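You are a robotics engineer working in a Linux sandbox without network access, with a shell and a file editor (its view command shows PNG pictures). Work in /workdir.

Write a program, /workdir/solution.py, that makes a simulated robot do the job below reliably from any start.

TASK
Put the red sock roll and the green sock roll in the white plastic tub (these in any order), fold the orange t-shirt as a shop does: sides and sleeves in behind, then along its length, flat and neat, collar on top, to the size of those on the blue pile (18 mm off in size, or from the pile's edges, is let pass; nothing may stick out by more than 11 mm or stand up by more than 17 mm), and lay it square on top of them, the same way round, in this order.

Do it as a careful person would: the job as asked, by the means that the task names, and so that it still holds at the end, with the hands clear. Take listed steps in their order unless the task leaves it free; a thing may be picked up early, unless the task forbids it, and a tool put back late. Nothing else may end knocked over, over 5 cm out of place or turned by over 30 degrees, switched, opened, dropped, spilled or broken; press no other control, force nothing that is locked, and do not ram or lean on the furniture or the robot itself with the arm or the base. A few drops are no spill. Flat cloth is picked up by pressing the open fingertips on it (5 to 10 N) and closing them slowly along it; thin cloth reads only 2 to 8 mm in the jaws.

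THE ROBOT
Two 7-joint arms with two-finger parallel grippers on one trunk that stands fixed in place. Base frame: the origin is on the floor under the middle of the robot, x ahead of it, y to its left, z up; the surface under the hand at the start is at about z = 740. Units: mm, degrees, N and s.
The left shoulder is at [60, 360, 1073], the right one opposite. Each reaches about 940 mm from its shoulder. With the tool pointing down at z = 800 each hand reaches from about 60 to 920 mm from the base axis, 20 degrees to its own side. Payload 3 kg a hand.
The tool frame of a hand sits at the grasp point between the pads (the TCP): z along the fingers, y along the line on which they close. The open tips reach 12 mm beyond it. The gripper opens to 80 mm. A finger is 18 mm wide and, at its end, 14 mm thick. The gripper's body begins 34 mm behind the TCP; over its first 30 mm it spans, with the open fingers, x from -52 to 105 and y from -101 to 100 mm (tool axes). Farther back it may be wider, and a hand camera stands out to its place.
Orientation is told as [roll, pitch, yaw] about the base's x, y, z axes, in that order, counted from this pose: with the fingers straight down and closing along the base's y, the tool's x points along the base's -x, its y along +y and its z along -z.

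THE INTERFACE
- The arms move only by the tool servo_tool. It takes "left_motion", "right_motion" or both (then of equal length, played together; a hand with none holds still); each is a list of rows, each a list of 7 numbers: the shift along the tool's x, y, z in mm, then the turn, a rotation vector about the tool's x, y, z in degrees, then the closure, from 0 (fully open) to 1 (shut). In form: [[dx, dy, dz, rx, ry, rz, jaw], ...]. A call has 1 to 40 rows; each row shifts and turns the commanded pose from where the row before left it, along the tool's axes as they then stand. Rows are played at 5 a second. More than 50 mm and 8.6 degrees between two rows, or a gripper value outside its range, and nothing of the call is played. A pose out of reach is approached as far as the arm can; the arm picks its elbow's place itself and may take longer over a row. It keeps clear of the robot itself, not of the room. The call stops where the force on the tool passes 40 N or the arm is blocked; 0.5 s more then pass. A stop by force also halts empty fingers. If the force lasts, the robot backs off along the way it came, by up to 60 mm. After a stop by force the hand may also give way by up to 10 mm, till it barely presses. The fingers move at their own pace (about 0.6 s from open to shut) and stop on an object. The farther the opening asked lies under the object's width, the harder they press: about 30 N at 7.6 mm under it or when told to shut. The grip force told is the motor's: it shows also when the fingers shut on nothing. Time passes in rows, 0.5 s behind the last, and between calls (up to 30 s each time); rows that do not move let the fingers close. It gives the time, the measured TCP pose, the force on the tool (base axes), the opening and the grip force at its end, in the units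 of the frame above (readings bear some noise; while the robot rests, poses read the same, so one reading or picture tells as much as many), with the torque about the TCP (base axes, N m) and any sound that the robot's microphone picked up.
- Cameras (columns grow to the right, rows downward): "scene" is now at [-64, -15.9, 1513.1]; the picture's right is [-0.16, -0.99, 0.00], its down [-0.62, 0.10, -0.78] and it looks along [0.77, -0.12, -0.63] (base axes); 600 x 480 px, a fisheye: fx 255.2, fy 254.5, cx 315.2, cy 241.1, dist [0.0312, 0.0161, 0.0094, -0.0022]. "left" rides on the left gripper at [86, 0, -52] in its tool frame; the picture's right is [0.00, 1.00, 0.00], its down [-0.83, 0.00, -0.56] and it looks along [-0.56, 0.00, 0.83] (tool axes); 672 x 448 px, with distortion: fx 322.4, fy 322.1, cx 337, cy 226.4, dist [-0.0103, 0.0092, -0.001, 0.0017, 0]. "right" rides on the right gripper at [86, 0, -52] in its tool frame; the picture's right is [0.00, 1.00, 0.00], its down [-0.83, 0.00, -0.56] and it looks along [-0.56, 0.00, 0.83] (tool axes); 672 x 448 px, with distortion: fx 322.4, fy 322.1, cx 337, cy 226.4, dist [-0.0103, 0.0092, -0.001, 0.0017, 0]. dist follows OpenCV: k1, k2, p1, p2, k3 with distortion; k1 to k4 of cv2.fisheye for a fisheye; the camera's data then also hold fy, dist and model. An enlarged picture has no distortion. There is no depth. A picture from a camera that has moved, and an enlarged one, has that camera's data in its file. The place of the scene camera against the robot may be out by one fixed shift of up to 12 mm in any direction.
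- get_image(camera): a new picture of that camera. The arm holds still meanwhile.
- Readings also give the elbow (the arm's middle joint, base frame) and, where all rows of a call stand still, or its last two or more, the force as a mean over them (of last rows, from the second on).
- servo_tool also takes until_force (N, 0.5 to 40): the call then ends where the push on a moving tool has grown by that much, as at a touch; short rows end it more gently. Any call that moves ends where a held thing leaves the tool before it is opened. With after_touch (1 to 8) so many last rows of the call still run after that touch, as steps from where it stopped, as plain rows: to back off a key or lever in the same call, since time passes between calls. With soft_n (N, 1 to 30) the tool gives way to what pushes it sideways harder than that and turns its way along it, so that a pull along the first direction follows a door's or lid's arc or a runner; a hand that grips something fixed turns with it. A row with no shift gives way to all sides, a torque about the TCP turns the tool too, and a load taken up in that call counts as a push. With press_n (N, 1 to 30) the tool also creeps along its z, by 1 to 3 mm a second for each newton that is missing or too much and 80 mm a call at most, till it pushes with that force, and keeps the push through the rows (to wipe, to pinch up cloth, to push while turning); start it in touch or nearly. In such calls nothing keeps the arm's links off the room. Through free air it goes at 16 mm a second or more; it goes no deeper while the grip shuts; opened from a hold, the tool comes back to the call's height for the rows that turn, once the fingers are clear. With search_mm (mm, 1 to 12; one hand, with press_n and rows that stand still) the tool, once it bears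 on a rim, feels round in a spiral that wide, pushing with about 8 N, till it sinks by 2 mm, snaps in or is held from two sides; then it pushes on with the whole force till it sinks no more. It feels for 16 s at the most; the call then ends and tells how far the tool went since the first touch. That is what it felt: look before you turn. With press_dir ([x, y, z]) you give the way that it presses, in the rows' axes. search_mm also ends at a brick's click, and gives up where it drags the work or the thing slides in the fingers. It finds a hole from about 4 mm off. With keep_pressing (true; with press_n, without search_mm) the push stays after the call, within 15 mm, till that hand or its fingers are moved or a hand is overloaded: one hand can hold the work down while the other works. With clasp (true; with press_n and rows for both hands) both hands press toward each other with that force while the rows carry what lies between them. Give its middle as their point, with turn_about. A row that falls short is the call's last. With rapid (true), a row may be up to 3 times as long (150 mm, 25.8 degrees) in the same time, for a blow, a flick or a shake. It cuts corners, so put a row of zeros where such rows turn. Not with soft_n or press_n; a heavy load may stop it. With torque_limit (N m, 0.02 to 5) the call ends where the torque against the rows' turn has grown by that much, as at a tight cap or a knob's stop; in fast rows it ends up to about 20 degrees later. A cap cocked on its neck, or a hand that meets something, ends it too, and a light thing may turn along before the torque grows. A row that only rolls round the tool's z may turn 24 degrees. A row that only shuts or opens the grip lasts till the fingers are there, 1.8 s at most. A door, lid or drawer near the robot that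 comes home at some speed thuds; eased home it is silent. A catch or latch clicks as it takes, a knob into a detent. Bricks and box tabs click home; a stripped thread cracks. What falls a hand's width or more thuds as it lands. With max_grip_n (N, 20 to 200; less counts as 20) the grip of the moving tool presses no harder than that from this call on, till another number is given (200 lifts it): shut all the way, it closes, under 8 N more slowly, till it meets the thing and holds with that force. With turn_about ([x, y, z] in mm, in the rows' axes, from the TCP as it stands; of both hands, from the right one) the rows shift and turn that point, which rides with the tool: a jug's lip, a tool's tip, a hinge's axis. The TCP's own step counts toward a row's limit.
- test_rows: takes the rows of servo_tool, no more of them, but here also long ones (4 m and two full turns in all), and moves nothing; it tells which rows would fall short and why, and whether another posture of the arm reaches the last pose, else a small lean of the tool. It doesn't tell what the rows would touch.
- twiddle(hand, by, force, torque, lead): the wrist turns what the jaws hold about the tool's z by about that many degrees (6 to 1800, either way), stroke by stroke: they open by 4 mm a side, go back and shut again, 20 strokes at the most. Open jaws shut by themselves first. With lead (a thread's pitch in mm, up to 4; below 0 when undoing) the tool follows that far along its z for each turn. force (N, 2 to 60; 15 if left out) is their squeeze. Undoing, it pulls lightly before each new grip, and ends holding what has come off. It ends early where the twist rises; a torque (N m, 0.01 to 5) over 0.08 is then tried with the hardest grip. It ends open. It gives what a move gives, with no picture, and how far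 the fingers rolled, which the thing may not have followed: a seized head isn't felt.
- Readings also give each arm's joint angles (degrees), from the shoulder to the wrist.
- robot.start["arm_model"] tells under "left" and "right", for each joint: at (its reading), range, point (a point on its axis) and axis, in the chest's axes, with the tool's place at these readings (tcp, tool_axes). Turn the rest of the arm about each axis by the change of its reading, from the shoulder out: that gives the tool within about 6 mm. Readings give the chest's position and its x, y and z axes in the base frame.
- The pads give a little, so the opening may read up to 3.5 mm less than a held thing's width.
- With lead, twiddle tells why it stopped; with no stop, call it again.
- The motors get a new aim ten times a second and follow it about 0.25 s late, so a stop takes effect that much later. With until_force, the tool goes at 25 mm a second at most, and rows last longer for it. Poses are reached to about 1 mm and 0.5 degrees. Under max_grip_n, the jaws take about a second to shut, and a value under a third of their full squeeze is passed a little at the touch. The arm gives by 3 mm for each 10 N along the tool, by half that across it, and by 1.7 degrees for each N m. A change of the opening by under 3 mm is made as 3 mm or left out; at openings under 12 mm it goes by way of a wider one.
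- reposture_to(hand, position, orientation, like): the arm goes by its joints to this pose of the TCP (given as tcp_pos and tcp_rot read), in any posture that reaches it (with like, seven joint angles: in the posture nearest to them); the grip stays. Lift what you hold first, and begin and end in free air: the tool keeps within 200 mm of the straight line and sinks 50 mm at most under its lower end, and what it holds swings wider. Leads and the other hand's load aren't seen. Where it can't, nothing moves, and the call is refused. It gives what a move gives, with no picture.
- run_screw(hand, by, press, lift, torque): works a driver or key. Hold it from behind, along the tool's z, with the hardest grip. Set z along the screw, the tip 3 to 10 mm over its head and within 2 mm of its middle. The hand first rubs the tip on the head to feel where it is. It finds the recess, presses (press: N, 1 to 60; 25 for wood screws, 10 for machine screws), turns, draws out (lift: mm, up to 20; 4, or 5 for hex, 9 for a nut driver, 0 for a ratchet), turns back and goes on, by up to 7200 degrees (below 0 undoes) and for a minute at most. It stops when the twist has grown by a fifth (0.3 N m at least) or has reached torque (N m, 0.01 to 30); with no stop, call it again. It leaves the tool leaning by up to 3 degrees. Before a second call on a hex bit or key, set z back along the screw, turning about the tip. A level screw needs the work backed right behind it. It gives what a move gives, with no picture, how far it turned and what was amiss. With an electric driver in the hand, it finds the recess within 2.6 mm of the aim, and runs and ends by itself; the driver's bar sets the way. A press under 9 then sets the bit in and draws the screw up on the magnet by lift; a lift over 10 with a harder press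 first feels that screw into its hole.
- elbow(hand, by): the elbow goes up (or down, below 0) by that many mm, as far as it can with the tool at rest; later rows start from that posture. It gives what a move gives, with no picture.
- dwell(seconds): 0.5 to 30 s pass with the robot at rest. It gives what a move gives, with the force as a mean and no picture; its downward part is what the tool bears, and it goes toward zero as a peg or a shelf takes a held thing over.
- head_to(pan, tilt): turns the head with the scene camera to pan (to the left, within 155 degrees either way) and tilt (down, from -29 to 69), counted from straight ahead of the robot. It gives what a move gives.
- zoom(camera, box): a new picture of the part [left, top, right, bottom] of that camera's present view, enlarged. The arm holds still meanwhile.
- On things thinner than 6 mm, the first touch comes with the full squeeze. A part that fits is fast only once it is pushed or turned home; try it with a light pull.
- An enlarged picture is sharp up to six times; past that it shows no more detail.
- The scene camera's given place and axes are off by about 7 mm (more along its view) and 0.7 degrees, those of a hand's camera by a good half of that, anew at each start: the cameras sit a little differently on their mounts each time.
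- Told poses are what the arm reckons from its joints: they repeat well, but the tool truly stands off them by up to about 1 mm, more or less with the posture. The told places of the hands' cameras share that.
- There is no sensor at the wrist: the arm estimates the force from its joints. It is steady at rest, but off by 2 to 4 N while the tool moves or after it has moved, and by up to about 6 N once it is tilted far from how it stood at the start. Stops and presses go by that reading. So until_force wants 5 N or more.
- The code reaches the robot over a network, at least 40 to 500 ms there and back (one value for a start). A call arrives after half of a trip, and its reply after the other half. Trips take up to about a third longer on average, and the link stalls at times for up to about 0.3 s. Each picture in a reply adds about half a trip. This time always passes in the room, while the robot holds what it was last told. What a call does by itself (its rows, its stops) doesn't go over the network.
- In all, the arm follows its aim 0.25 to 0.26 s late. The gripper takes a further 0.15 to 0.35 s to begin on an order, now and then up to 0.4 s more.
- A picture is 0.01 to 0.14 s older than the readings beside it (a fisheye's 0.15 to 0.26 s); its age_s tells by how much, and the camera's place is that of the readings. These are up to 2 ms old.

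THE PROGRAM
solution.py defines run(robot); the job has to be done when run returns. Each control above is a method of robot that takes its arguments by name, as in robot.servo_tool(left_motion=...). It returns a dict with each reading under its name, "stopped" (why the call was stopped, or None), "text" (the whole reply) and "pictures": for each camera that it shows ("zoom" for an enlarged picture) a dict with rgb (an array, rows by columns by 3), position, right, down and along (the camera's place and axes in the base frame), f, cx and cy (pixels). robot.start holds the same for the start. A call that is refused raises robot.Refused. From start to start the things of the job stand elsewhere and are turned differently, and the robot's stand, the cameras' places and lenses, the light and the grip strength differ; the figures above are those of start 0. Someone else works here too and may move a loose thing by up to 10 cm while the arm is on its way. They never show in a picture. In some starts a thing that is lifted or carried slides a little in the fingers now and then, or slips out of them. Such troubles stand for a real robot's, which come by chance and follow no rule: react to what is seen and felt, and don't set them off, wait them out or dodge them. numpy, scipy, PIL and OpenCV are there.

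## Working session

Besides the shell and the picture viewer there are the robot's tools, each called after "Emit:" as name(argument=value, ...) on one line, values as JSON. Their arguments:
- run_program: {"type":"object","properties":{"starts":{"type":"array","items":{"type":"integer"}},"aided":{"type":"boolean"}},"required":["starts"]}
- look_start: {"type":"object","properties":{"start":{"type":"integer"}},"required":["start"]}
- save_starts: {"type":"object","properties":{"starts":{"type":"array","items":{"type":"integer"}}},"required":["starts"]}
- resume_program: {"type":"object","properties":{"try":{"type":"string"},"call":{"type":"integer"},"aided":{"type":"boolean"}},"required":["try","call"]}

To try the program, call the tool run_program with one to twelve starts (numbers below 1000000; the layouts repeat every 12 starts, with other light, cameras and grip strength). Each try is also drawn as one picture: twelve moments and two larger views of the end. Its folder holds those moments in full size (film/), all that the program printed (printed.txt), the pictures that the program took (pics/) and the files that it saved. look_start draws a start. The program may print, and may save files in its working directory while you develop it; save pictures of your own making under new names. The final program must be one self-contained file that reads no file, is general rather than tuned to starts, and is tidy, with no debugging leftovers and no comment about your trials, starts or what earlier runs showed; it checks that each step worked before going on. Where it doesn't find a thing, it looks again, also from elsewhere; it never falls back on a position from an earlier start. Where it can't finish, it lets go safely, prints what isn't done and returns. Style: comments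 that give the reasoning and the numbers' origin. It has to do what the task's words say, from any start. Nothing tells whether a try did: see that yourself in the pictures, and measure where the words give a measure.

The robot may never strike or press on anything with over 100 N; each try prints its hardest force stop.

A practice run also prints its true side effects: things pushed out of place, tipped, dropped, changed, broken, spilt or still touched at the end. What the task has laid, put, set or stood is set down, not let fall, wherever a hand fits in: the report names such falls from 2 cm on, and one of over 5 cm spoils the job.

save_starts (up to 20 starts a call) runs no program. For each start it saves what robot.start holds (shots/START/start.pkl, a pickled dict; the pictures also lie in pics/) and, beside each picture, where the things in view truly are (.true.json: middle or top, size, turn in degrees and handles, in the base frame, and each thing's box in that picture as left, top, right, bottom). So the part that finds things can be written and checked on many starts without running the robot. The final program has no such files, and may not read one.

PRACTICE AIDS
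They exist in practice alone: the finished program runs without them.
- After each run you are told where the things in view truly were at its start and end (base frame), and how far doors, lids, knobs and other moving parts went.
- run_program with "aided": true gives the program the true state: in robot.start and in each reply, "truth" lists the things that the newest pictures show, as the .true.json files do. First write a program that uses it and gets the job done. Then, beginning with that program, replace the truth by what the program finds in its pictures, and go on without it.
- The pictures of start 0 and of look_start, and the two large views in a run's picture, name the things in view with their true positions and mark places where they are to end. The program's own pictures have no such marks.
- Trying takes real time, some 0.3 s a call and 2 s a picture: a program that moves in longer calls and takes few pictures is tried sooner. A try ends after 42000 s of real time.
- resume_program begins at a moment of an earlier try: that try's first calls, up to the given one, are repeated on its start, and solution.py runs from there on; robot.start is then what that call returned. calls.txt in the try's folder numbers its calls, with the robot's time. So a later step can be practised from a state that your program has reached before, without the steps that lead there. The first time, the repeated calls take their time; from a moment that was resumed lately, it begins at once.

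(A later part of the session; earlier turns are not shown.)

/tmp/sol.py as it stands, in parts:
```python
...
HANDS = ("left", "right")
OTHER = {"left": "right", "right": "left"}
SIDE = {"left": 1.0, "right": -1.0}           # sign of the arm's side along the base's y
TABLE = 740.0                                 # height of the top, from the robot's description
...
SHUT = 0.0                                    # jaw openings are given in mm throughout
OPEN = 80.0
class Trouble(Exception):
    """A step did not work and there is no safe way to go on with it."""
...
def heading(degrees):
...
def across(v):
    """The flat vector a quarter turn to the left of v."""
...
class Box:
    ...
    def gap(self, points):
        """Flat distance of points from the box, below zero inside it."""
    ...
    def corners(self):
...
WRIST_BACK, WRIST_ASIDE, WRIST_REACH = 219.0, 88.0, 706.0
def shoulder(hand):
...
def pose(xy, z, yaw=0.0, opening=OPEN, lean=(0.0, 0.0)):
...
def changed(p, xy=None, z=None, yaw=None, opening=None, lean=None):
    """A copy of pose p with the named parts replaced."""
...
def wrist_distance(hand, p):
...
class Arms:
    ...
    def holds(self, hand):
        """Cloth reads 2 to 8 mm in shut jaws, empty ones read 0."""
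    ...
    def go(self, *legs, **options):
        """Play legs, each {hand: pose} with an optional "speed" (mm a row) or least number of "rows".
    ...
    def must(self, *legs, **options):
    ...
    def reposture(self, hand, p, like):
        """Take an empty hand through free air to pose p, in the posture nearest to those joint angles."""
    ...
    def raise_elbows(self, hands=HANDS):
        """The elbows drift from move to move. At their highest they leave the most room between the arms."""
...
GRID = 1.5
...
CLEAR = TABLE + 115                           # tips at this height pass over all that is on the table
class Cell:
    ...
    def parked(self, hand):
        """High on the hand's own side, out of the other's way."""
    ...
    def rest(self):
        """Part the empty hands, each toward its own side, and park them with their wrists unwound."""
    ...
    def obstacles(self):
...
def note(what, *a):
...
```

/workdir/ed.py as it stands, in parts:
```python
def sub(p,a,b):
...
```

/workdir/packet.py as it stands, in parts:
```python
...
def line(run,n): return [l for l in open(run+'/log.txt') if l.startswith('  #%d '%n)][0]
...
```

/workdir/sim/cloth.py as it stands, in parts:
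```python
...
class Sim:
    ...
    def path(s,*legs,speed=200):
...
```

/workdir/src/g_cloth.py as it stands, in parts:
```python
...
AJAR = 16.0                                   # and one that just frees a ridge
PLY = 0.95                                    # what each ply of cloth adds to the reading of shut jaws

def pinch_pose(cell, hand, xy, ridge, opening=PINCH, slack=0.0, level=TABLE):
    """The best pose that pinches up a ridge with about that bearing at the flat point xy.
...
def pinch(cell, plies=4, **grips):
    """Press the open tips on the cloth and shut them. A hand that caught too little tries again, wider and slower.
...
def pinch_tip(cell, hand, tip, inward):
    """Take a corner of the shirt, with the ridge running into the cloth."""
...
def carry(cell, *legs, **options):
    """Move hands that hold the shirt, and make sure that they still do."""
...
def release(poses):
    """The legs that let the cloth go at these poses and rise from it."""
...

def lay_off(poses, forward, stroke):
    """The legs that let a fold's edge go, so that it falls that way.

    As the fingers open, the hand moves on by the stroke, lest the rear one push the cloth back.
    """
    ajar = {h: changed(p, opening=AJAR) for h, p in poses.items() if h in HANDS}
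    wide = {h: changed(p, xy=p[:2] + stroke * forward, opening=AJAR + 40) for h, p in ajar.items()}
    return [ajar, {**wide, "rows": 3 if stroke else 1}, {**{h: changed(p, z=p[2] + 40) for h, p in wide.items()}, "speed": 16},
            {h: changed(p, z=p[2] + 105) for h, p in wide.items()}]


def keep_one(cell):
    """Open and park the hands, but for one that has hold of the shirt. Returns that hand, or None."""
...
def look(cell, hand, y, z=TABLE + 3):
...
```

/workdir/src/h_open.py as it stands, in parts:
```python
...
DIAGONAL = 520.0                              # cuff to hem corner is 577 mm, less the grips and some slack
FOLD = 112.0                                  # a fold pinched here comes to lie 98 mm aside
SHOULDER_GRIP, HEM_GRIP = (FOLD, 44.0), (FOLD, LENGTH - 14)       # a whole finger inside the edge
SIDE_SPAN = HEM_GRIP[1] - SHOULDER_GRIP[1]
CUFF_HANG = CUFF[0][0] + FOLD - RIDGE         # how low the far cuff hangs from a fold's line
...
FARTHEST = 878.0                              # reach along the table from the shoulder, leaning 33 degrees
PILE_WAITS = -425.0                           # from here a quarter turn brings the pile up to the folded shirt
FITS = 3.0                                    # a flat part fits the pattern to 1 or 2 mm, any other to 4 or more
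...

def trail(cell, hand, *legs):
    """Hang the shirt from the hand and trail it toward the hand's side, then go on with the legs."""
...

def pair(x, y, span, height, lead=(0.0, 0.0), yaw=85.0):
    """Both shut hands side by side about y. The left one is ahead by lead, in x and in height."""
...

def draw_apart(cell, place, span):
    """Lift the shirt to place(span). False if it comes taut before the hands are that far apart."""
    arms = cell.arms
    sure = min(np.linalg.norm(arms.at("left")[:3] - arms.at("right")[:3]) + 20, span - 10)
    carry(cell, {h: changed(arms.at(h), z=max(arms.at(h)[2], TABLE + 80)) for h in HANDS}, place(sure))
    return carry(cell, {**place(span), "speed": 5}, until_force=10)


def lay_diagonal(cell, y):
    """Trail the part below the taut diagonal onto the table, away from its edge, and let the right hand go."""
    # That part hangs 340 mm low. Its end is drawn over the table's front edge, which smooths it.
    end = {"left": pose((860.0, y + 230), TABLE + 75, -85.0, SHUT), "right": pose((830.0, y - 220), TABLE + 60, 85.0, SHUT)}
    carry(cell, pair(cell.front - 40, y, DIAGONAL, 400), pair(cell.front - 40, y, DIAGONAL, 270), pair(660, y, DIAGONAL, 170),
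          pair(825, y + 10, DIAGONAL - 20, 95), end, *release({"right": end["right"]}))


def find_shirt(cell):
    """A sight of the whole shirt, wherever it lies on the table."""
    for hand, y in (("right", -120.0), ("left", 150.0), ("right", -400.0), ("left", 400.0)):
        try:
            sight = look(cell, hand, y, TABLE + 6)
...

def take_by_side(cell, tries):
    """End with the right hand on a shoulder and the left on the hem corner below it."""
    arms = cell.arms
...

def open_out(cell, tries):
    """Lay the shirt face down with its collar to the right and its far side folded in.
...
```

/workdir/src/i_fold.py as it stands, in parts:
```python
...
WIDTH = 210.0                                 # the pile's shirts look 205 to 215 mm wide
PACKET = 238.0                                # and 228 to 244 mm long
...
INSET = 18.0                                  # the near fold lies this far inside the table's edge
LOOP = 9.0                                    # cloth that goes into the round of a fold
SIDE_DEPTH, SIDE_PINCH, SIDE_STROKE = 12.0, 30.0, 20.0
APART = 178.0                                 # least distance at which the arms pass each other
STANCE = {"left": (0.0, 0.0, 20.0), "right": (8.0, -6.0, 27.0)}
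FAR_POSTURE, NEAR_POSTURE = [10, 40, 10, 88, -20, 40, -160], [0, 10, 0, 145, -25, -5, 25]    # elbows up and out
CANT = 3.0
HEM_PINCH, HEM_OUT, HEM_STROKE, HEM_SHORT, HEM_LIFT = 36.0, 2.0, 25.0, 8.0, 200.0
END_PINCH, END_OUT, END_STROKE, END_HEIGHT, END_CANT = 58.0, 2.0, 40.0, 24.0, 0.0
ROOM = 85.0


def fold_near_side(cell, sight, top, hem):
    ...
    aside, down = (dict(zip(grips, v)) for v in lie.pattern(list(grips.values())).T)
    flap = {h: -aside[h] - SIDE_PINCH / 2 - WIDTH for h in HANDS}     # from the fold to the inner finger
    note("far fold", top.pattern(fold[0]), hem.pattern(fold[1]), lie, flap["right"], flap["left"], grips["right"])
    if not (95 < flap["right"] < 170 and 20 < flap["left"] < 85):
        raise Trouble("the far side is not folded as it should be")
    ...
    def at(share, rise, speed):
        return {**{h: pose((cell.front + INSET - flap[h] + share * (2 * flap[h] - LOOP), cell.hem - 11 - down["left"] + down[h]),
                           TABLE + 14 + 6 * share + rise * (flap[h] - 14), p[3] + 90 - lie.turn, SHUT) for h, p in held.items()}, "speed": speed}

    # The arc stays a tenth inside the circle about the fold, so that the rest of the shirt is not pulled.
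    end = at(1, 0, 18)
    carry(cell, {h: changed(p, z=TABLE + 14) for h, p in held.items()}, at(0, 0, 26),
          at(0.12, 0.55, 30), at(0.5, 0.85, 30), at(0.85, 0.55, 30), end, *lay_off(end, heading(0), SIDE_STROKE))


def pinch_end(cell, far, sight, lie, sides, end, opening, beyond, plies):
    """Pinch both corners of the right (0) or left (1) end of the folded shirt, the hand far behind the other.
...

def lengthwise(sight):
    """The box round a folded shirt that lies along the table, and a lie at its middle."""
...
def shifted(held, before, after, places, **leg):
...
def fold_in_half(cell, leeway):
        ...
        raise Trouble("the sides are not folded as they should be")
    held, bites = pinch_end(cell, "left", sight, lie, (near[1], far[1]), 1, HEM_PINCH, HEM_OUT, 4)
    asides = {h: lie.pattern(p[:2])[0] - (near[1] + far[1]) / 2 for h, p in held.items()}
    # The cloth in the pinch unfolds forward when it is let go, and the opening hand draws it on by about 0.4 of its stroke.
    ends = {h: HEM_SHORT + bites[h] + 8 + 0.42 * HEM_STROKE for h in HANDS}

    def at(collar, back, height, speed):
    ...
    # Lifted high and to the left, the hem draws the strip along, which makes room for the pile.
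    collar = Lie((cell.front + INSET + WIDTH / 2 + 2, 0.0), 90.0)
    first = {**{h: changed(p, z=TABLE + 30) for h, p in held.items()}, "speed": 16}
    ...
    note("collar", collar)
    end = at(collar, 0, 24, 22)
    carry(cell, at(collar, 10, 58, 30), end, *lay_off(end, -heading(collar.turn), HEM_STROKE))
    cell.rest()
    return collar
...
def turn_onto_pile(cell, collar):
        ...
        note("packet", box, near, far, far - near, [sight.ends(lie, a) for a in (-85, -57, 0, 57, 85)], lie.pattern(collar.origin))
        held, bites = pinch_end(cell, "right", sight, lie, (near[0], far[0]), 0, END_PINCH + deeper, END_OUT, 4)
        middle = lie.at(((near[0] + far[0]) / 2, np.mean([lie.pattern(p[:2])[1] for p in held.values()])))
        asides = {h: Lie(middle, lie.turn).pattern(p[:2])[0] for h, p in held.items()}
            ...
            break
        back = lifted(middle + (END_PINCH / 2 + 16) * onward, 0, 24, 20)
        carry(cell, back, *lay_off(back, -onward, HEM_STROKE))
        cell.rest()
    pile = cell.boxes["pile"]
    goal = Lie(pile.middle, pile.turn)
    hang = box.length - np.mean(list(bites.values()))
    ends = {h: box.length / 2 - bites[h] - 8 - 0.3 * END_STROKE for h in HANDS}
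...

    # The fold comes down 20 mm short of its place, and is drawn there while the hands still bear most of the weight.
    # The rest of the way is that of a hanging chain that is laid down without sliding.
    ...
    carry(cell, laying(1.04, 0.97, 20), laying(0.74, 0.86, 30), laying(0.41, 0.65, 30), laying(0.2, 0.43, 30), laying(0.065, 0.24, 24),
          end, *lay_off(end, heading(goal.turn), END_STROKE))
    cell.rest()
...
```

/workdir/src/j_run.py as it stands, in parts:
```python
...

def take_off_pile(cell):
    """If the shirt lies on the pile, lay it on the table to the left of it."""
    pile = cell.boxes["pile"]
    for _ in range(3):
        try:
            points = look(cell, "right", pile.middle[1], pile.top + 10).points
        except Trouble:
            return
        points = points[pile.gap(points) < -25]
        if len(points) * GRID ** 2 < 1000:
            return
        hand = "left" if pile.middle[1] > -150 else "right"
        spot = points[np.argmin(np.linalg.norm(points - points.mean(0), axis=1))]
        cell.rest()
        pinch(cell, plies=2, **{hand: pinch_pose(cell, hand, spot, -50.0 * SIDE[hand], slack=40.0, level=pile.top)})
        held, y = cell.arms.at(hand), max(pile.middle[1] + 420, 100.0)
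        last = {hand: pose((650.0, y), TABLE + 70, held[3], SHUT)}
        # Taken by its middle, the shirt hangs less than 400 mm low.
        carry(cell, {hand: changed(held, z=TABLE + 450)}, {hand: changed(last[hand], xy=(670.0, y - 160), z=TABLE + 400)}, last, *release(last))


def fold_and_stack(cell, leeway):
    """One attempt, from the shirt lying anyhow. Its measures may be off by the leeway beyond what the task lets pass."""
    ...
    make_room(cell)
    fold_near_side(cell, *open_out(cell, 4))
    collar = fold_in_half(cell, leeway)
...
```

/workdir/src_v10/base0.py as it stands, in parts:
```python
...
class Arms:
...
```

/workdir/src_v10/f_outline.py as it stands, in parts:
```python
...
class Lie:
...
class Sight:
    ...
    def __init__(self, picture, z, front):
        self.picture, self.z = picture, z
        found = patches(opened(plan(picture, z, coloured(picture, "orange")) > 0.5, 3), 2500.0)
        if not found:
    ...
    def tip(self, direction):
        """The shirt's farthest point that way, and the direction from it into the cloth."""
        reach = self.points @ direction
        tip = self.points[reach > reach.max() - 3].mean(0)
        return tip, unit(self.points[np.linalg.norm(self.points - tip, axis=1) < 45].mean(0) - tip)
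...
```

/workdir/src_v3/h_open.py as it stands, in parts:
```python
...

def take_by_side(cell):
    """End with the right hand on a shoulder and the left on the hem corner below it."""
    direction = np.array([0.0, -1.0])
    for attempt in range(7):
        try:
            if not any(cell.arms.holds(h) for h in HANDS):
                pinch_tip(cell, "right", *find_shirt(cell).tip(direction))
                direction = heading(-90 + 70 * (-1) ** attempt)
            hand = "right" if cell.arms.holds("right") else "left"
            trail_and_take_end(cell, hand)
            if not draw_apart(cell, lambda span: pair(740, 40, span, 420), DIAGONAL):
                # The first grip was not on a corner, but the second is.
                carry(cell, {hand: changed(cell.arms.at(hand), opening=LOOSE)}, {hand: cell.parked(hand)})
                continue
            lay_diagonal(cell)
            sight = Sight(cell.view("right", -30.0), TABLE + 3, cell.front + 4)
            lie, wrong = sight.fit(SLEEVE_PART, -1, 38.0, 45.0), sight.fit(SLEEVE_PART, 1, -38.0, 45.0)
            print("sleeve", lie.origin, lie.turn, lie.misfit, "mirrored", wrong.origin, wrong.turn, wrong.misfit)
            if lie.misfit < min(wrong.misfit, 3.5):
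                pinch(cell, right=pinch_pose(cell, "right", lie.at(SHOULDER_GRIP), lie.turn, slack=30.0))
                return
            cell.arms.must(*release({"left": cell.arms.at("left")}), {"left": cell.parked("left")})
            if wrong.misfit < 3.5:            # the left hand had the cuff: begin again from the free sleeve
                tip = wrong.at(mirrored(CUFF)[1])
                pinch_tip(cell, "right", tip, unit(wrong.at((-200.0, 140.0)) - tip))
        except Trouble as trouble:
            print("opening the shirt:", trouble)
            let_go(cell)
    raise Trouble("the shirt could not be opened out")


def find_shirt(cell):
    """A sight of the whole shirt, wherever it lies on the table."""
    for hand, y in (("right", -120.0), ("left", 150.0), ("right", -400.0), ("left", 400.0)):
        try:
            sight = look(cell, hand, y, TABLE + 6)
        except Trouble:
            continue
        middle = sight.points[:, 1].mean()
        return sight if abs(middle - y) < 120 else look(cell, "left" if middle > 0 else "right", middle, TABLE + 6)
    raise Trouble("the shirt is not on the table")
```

View /workdir/view/a.png

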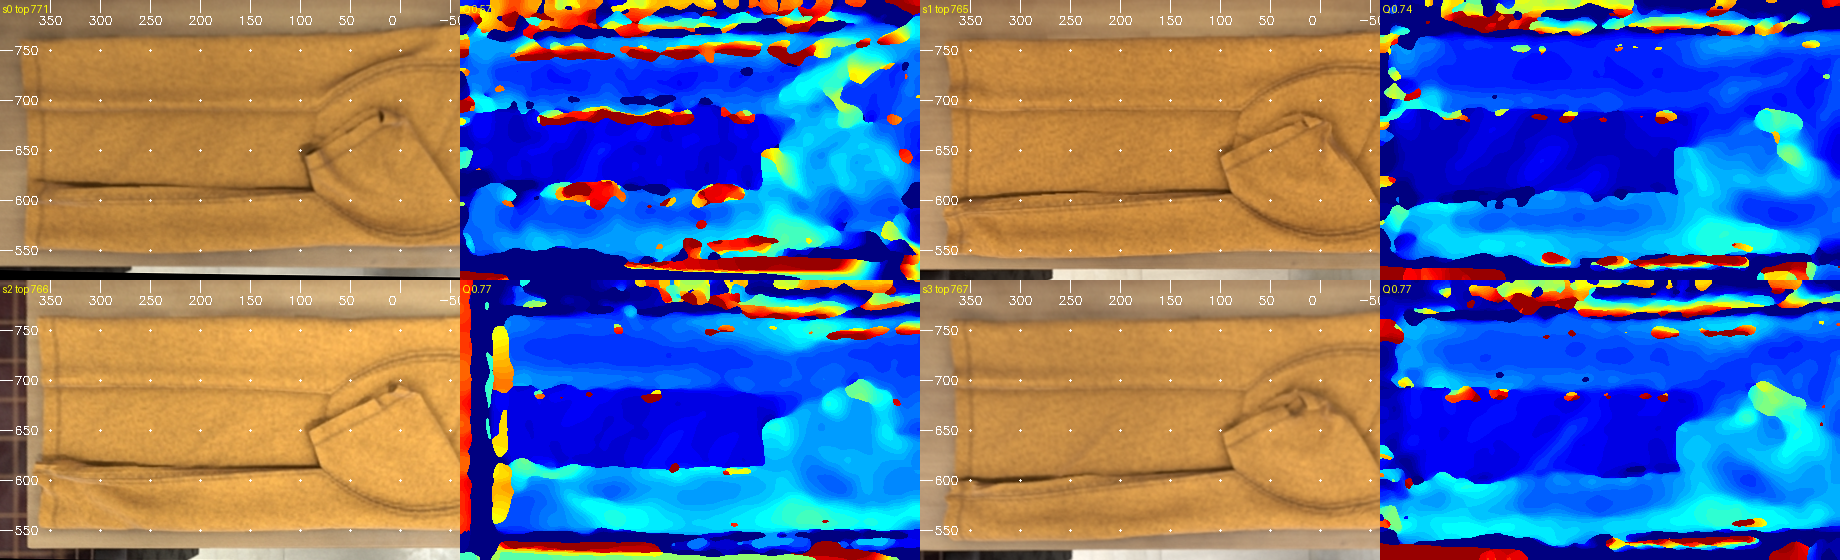

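```bash
cd /workdir && cp -r src src_v11
python3 - <<'E'
from ed import sub
g='src/g_cloth.py'
sub(g,'''def lay_off(poses, forward, stroke):
    """The legs that let a fold's edge go, so that it falls that way.

    As the fingers open, the hand moves on by the stroke, lest the rear one push the cloth back.
    """
    ajar = {h: changed(p, opening=AJAR) for h, p in poses.items() if h in HANDS}
    wide = {h: changed(p, xy=p[:2] + stroke * forward, opening=AJAR + 40) for h, p in ajar.items()}
    return [ajar, {**wide, "rows": 3 if stroke else 1}, {**{h: changed(p, z=p[2] + 40) for h, p in wide.items()}, "speed": 16},
            {h: changed(p, z=p[2] + 105) for h, p in wide.items()}]
''','''def canted(leg, forward, share=1.0):
    """The leg with the wrists leading that way, which tips the pinched edge forward."""
    return {**leg, **{h: changed(leg[h], lean=leg[h][4:6] - share * LAYING_CANT * forward) for h in HANDS}}


def lay_off(leg, forward):
    """The legs that let a fold's edge go from canted hands, so that it falls that way.

    As the fingers open, the hands move on, and the rear finger, which is the higher one, strokes the edge down.
    """
    ajar = {h: changed(leg[h], opening=AJAR) for h in HANDS}
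    wide = {h: changed(p, xy=p[:2] + STROKE * forward, opening=AJAR + 40) for h, p in ajar.items()}
    return [ajar, {**wide, "rows": 3}, {**{h: changed(p, z=p[2] + 40) for h, p in wide.items()}, "speed": 16},
            {h: changed(p, z=p[2] + 105) for h, p in wide.items()}]
''')
sub(g,'''PLY = 0.95 ''','''LAYING_CANT, STROKE = 21.0, 45.0              # let go upright, a pinched edge stays standing or rolls back
PLY = 0.95 ''')

f='src/f_outline.py'
sub(f,'''        self.picture, self.z = picture, z
''','''        self.picture, self.z, self.front = picture, z, front
''')
sub(f,'''        """The shirt's farthest point that way, and the direction from it into the cloth."""
        reach = self.points @ direction
''','''        """The shirt's farthest point that way over the table, and the direction from it into the cloth."""
        reach = self.points @ direction - 1000 * (self.points[:, 0] < self.front + 8)
''')

h='src/h_open.py'
s=open(h).read()
a=s.index('def trail(cell'); b=s.index('def pair(')
s=s[:a]+'''def holding(hand, x, y, height):
    """A leg for one hand that holds the shirt."""
    return {hand: pose((x, y), TABLE + height, -55.0 * SIDE[hand], SHUT)}


def hang(cell, hand, y):
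    """The legs that hang the shirt from one hand. From a corner it hangs 550 mm low, and has to pass over the pile."""
    here = cell.arms.at(hand)
    return [{hand: changed(here, z=max(here[2], TABLE + 150)), OTHER[hand]: cell.parked(OTHER[hand])}, holding(hand, 700, y, 610)]


def let_go(cell):
    """Set down what the hands hold, and open them."""
    arms = cell.arms
    held = {h: arms.at(h) for h in HANDS if arms.holds(h)}
    if len(held) == 2 and all(p[2] < TABLE + 230 and p[0] > cell.front for p in held.values()):
        level = max([TABLE] + [box.top for box in cell.obstacles() for p in held.values() if box.gap(p) < 110])
        arms.go({**{h: changed(p, z=min(p[2], level + 25)) for h, p in held.items()}, "speed": 20}, until_force=10)
        arms.go({h: changed(arms.at(h), opening=OPEN) for h in held})
    hand = keep_one(cell)
    if hand:
        # The shirt is trailed to the right, so that the end that was held lies bare on that side.
        last = holding(hand, 660, max(-110.0, cell.boxes["pile"].corners()[:, 1].max() + 120), 60)
        carry(cell, *hang(cell, hand, 100.0), holding(hand, 700, 190, 440), last, *release(last))
        cell.rest()


def take_end(cell, hand):
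    """Trail the shirt from the hand toward that hand's side, and take its end with the other."""
    other, side = OTHER[hand], SIDE[hand]

    def spot(x, y, height):
        return holding(hand, x, 20.0 + y * side, height)

    def end():
        return look(cell, other, 20.0 - 80 * side, TABLE + 4).tip(heading(-100 * side))

    carry(cell, *hang(cell, hand, 20.0 - 80 * side), {**spot(720, -110, 590), "rows": 2}, spot(690, 60, 480), spot(650, 220, 390), spot(600, 330, 280))
    tip, inward = end()
    if tip[1] * side > 150:                   # folded, or held near its middle, it does not reach the table from there
        carry(cell, {other: cell.parked(other)}, spot(690, 30, 280), spot(620, 310, 70))
        tip, inward = end()
    pinch_tip(cell, other, tip, inward)


'''+s[b:]
a=s.index('def draw_apart('); b=s.index('def find_shirt(')
s=s[:a]+'''def draw_apart(cell, place, span):
    """Lift the shirt to place(span). Returns that span, or a smaller one if the cloth comes taut before."""
    arms = cell.arms

    def apart():
        return np.linalg.norm(arms.at("left")[:2] - arms.at("right")[:2])

    carry(cell, {h: changed(arms.at(h), z=max(arms.at(h)[2], TABLE + 80)) for h in HANDS}, place(min(apart(), span - 10)))
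    return span if carry(cell, {**place(span), "speed": 5}, until_force=10) else apart() - 12


def lay_diagonal(cell, y, span):
    """Trail the part below the taut diagonal onto the table, away from its edge, and let the right hand go."""
    # That part hangs 340 mm low. Its end is drawn over the table's front edge, which smooths it.
    end = {"left": pose((860.0, y + span / 2 - 30), TABLE + 75, -85.0, SHUT), "right": pose((830.0, y - span / 2 + 40), TABLE + 60, 85.0, SHUT)}
    carry(cell, pair(cell.front - 40, y, span, 400), pair(cell.front - 40, y, span, 270), pair(660, y, span, 170),
          pair(825, y + 10, span - 20, 95), end, *release({"right": end["right"]}))


'''+s[b:]
a=s.index('def take_by_side('); b=s.index('def open_out(')
s=s[:a]+'''def take_by_side(cell):
    """End with the right hand on a shoulder and the left on the hem corner below it."""
    arms = cell.arms
    y = max(60.0, cell.boxes["pile"].corners()[:, 1].max() + 255)
    for attempt in range(8):
        try:
            if not any(arms.holds(h) for h in HANDS):
                pinch_tip(cell, "right", *find_shirt(cell).tip(heading(-90 - 25 * (attempt % 3))))
            hand = "right" if arms.holds("right") else "left"
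            take_end(cell, hand)
            span = draw_apart(cell, lambda span: pair(720, 40, span, 420), DIAGONAL)
            note("diagonal", span)
            if span < LENGTH - 15:            # the first grip was not on an end of the shirt, but the second is
                carry(cell, {hand: changed(arms.at(hand), opening=OPEN)}, {hand: cell.parked(hand)})
                continue
            lay_diagonal(cell, y, span)
            sight = look(cell, "right", y - 90)
            lie, corner = sight.fit(SLEEVE_PART, -1, 38.0, 45.0), sight.tip(heading(180))
            note("sleeve", lie, corner[0])
            if lie.misfit < FITS:
                return pinch(cell, right=pinch_pose(cell, "right", lie.at((-FOLD, SHOULDER_GRIP[1])), lie.turn, slack=30.0))
            if corner[0][1] > y:
                # The right hand had a shoulder, not a cuff. What hung lowest is the hem corner below that shoulder.
                pinch_tip(cell, "right", *sight.tip(heading(-50)))
                arms.must(*release({"left": arms.at("left")}))
                return pinch_tip(cell, "left", *corner)
            let_go(cell)                      # the right hand had the hem: it now takes the other end
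        except Trouble as trouble:
            print("opening the shirt:", trouble)
            if attempt % 2:
                let_go(cell)
            else:
                keep_one(cell)
    raise Trouble("the shirt could not be opened out")


def spread(cell, lead, further):
    """Draw the shirt over the table's front edge, away from the robot, which smooths its near side.

    What lay beyond the grips comes to lie on top. The left hand is ahead by lead along the cloth if it
    holds the hem's corner, not the fold's line. The right one ends that much further on than the left.
    """
    def at(x, height, slope):
        poses = pair(cell.front + x, cell.lane, span, height, lead * heading(slope))
        farthest = shoulder("right")[0] + np.sqrt(FARTHEST ** 2 - (poses["right"][1] - shoulder("right")[1]) ** 2)
        poses["right"][0] = min(poses["right"][0] + further * max(x, 0) / 300, farthest)
        return poses

    span = draw_apart(cell, lambda span: pair(620, cell.lane, span, CUFF_HANG + 40, (0.0, lead)), SIDE_SPAN)
    note("span", span)
    if lead:
        # A corner that lay folded on top still leans on the cloth. It drops off when that overhangs.
        carry(cell, at(70, 300, 90), at(280, 210, 55), {**at(280, 212, 55), "rows": 2}, at(90, CUFF_HANG + 70, 90))
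    end = at(300 if lead else 310, 35, 35)
    carry(cell, at(-60, CUFF_HANG + 20, 90), at(-60, 200, 90), at(70, 120, 55), {**at(260, 70, 40), "speed": 40},
          {**end, "speed": 25}, *release(end))


'''+s[b:]
s=s.replace('def open_out(cell, tries):','def open_out(cell):').replace('take_by_side(cell, tries)\n','take_by_side(cell)\n')
s=s.replace('FOLD = 112.0                                  # a fold pinched here comes to lie 98 mm aside','FOLD = 116.0                                  # a fold pinched here comes to lie 100 mm aside')
s=s.replace("PILE_WAITS = -425.0                           # from here a quarter turn brings the pile up to the folded shirt","PILE_WAITS = -425.0                           # here the pile is clear of the open shirt and of the hands")
open(h,'w').write(s)

j='src/j_run.py'
sub(j,'open_out(cell, 4)','open_out(cell)')
s=open(j).read()
a=s.index('def take_off_pile('); b=s.index('def fold_and_stack(')
s=s[:a]+'''def take_off_pile(cell):
    """If the shirt lies on the pile, trail it onto the table to the left. Hung from a corner of its fold, it comes undone."""
    pile = cell.boxes["pile"]
    for _ in range(3):
        try:
            points = look(cell, "right", pile.middle[1], pile.top + 10).points
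        except Trouble:
            return
        points = points[pile.gap(points) < -28]
        if len(points) * GRID ** 2 < 1000:
            return
        spot = points[np.argmax(points @ heading(pile.turn + 135))]
        pinch(cell, plies=2, right=pinch_pose(cell, "right", spot, pile.turn + 90, slack=40.0, level=pile.top))
        last = holding("right", 640, 240, 90)
        carry(cell, {"right": changed(cell.arms.at("right"), z=TABLE + 470), "left": cell.parked("left")},
              holding("right", 690, -20, 450), holding("right", 690, 0, 380), last, *release(last))


'''+s[b:]
open(j,'w').write(s)

i='src/i_fold.py'
s=open(i).read()
s=s.replace('''SIDE_DEPTH, SIDE_PINCH, SIDE_STROKE = 12.0, 30.0, 20.0
''','''SIDE_DEPTH, SIDE_PINCH, SIDE_HEIGHT = 12.0, 30.0, 28.0
CREASES = 196.0                               # from fold to fold; their rounds add about 10 mm
''')
s=s.replace('''HEM_PINCH, HEM_OUT, HEM_STROKE, HEM_SHORT, HEM_LIFT = 36.0, 2.0, 25.0, 8.0, 200.0
END_PINCH, END_OUT, END_STROKE, END_HEIGHT, END_CANT = 58.0, 2.0, 40.0, 24.0, 0.0
''','''HEM_PINCH, HEM_SHORT, HEM_LIFT, HEM_HEIGHT = 36.0, 26.0, 200.0, 34.0
END_PINCH, END_FROM, END_HEIGHT = 46.0, 19.0, 32.0
''')
s=s.replace("SIDE_PINCH / 2 - WIDTH for h in HANDS}  ","SIDE_PINCH / 2 - CREASES for h in HANDS}")
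s=s.replace('''    if not (95 < flap["right"] < 170 and 20 < flap["left"] < 85):''','''    if not (110 < flap["right"] < 185 and 30 < flap["left"] < 95):''')
s=s.replace('''TABLE + 14 + 6 * share + rise * (flap[h] - 14), p[3]''','''TABLE + 14 + (SIDE_HEIGHT - 14) * share + rise * (flap[h] - 18), p[3]''')
s=s.replace('''    end = at(1, 0, 18)
    carry(cell, {h: changed(p, z=TABLE + 14) for h, p in held.items()}, at(0, 0, 26),
          at(0.12, 0.55, 30), at(0.5, 0.85, 30), at(0.85, 0.55, 30), end, *lay_off(end, heading(0), SIDE_STROKE))
''','''    end = canted(at(1, 0, 18), heading(0))
    carry(cell, {h: changed(p, z=TABLE + 14) for h, p in held.items()}, at(0, 0, 26), at(0.12, 0.55, 30), at(0.5, 0.85, 30),
          canted(at(0.85, 0.55, 30), heading(0), 0.5), end, *lay_off(end, heading(0)))
''')
a=s.index('def pinch_end('); b=s.index('def lengthwise(')
s=s[:a]+'''def pinch_end(cell, far, lie, sides, edge, opening):
    """Pinch both corners of an end of the folded shirt, the hand far behind the other.

    The outer fingers come down that far down the lie. Returns the poses, and how much cloth lies between
    there and the inner fingers. The arms pass each other only with their cameras turned away from each
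    other, if the far hand leans no more than its reach needs and the near one leans back.
    """
    arms, inward = cell.arms, -np.sign(edge)
    asides = np.mean(sides) + np.array([0.5, -0.5]) * max(APART, sides[1] - sides[0] - 36)
    grips = {}
    for hand, aside, turn, least in zip((far, OTHER[far]), asides, STANCE[far], (0.0, STANCE[far][2])):
        spot = lie.at((aside, edge + inward * opening / 2))
        turn += lie.turn - 90
        # A small cant brings the outer finger down to the table while the inner one is on the cloth.
        # A leaning finger touches with its rear corner.
        poses = [touching(pose(spot + min(tilt, 8) * heading(turn), TABLE, turn - 180 * SIDE[hand] * (hand == far), opening,
                               inward * CANT * across(heading(turn)) + tilt * heading(turn))) for tilt in np.arange(least, 36.0)]
        grips[hand] = next((p for p in poses if wrist_distance(hand, p) <= WRIST_REACH - 7), poses[-1])
    ready = {h: changed(p, xy=p[:2] + (0, 150 * SIDE[h]), z=CLEAR + 60) for h, p in grips.items()}
    for hand in sorted(HANDS, key=lambda h: -SIDE[h] * ready[h][1]):
        arms.reposture(hand, ready[hand], FAR_POSTURE if hand == far else NEAR_POSTURE)
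    arms.must(ready)
    arms.raise_elbows()
    used = pinch(cell, **grips)
    held = {h: arms.at(h) for h in HANDS}
    return ({h: changed(p, lean=p[4:6] - inward * CANT * heading(lie.turn)) for h, p in held.items()},
            {h: (opening + used[h]) / 2 for h in HANDS})


'''+s[b:]
s=s.replace('''    held, bites = pinch_end(cell, "left", sight, lie, (near[1], far[1]), 1, HEM_PINCH, HEM_OUT, 4)
''','''    hem = np.median([sight.ends(lie, aside)[1] for aside in range(-80, 81, 20)])
    held, bites = pinch_end(cell, "left", lie, (near[1], far[1]), hem + 2, HEM_PINCH)
''')
s=s.replace('''    # The cloth in the pinch unfolds forward when it is let go, and the opening hand draws it on by about 0.4 of its stroke.
    ends = {h: HEM_SHORT + bites[h] + 8 + 0.42 * HEM_STROKE for h in HANDS}
''','''    # The cloth in the pinch unfolds forward when it is let go.
    ends = {h: HEM_SHORT + bites[h] - 2 for h in HANDS}
''')
s=s.replace('''collar = Lie((cell.front + INSET + WIDTH / 2 + 2, 0.0), 90.0)''','''collar = Lie((cell.front + INSET + WIDTH / 2 - 2, -5.0), 90.0)''')
s=s.replace('''    end = at(collar, 0, 24, 22)
    carry(cell, at(collar, 10, 58, 30), end, *lay_off(end, -heading(collar.turn), HEM_STROKE))
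''','''    forward = -heading(collar.turn)
    end = canted(at(collar, 0, HEM_HEIGHT, 18), forward)
    carry(cell, canted(at(collar, 10, 66, 26), forward, 0.55), end, *lay_off(end, forward))
''')
s=s.replace('''        held, bites = pinch_end(cell, "right", sight, lie, (near[0], far[0]), 0, END_PINCH + deeper, END_OUT, 4)
''','''        tips = lie.pattern(collar.origin)[1] if not deeper else min(sight.ends(lie, aside)[0] for aside in (-57, 57)) - 3
        held, bites = pinch_end(cell, "right", lie, (near[0], far[0]), tips + END_FROM, END_PINCH + deeper)
''')
s=s.replace('''        back = lifted(middle + (END_PINCH / 2 + 16) * onward, 0, 24, 20)
        carry(cell, back, *lay_off(back, -onward, HEM_STROKE))
''','''        back = canted(lifted(middle + (END_PINCH / 2 + 10) * onward, 0, HEM_HEIGHT, 20), -onward, 0.6)
        carry(cell, back, *lay_off(back, -onward))
''')
a=s.index('    hang = box.length - np.mean'); b=s.index('    # The fold comes down 20 mm short')
s=s[:a]+'''    fold = np.median([sight.ends(lie, aside)[1] for aside in range(-80, 81, 20)])
    reaches = {h: fold - (tips + END_FROM + bites[h]) for h in HANDS}      # from the fold to the inner fingers
    hang = np.mean(list(reaches.values())) + 20
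    ends = {h: reaches[h] - PACKET / 2 + LAY_ON for h in HANDS}
    top = pile.top - TABLE + hang + 22
    note("laying", fold, tips, hang, ends["left"], ends["right"])

    def laying(back, height, speed):
        places = {h: (asides[h] - LAY_LEFT, ends[h] - back * hang, pile.top + max(height * hang, END_HEIGHT)) for h in HANDS}
        return canted(shifted(held, lie, goal, places, speed=speed), heading(goal.turn), 1 - height)

'''+s[b:]
s=s.replace('ROOM = 85.0\n','ROOM = 85.0\nLAY_ON, LAY_LEFT = 10.0, 2.0\n')
s=s.replace("*lay_off(end, heading(goal.turn), END_STROKE))","*lay_off(end, heading(goal.turn)))")
open(i,'w').write(s)
E
sed -n '/^def turn_onto_pile/,/^def see_stack/p' src/i_fold.py
```

```text
def turn_onto_pile(cell, collar):
    """Take the packet by the corners of its open end, and turn it over onto the pile."""
    for deeper in (0.0, 14.0, None):
        if deeper is None:
            raise Trouble("the shoulders do not come up with the hem")
        sight, box, lie = see_packet(cell, collar)
        near, far = (sight.edge(lie, side, -90.0, 90.0) for side in (-1, 1))
        note("packet", box, near, far, far - near, [sight.ends(lie, a) for a in (-85, -57, 0, 57, 85)], lie.pattern(collar.origin))
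        tips = lie.pattern(collar.origin)[1] if not deeper else min(sight.ends(lie, aside)[0] for aside in (-57, 57)) - 3
        held, bites = pinch_end(cell, "right", lie, (near[0], far[0]), tips + END_FROM, END_PINCH + deeper)
        middle = lie.at(((near[0] + far[0]) / 2, np.mean([lie.pattern(p[:2])[1] for p in held.values()])))
        asides = {h: Lie(middle, lie.turn).pattern(p[:2])[0] for h, p in held.items()}

        def lifted(xy, turned, height, speed):
            return shifted(held, lie, Lie(xy, lie.turn - turned), {h: (asides[h], 0.0, TABLE + height) for h in HANDS}, speed=speed)

        # The hands begin to turn as they rise, since the arms would meet higher up.
        onward = heading(lie.turn)
        carry(cell, {**{h: changed(p, z=TABLE + 25) for h, p in held.items()}, "speed": 14}, lifted(middle + 34 * onward, 11, 95, 26))
        if not any([left_behind(cell, h, lie, held[h][:2]) for h in HANDS]):
            break
        back = canted(lifted(middle + (END_PINCH / 2 + 10) * onward, 0, HEM_HEIGHT, 20), -onward, 0.6)
        carry(cell, back, *lay_off(back, -onward))
        cell.rest()
    pile = cell.boxes["pile"]
    goal = Lie(pile.middle, pile.turn)
    fold = np.median([sight.ends(lie, aside)[1] for aside in range(-80, 81, 20)])
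    reaches = {h: fold - (tips + END_FROM + bites[h]) for h in HANDS}      # from the fold to the inner fingers
    hang = np.mean(list(reaches.values())) + 20
    ends = {h: reaches[h] - PACKET / 2 + LAY_ON for h in HANDS}
    top = pile.top - TABLE + hang + 22
    note("laying", fold, tips, hang, ends["left"], ends["right"])

    def laying(back, height, speed):
        places = {h: (asides[h] - LAY_LEFT, ends[h] - back * hang, pile.top + max(height * hang, END_HEIGHT)) for h in HANDS}
        return canted(shifted(held, lie, goal, places, speed=speed), heading(goal.turn), 1 - height)

    # The fold comes down 20 mm short of its place, and is drawn there while the hands still bear most of the weight.
    # The rest of the way is that of a hanging chain that is laid down without sliding.
    carry(cell, lifted(middle + 25 * onward, 33, 170, 32), lifted(middle - 10 * onward, 55, top, 32),
          lifted(goal.at((0.0, -box.length / 2 - 20)), lie.turn - goal.turn, top, 30))
    end = laying(0, 0, 18)
    carry(cell, laying(1.04, 0.97, 20), laying(0.74, 0.86, 30), laying(0.41, 0.65, 30), laying(0.2, 0.43, 30), laying(0.065, 0.24, 24),
          end, *lay_off(end, heading(goal.turn)))
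    cell.rest()


def see_stack(cell):
```

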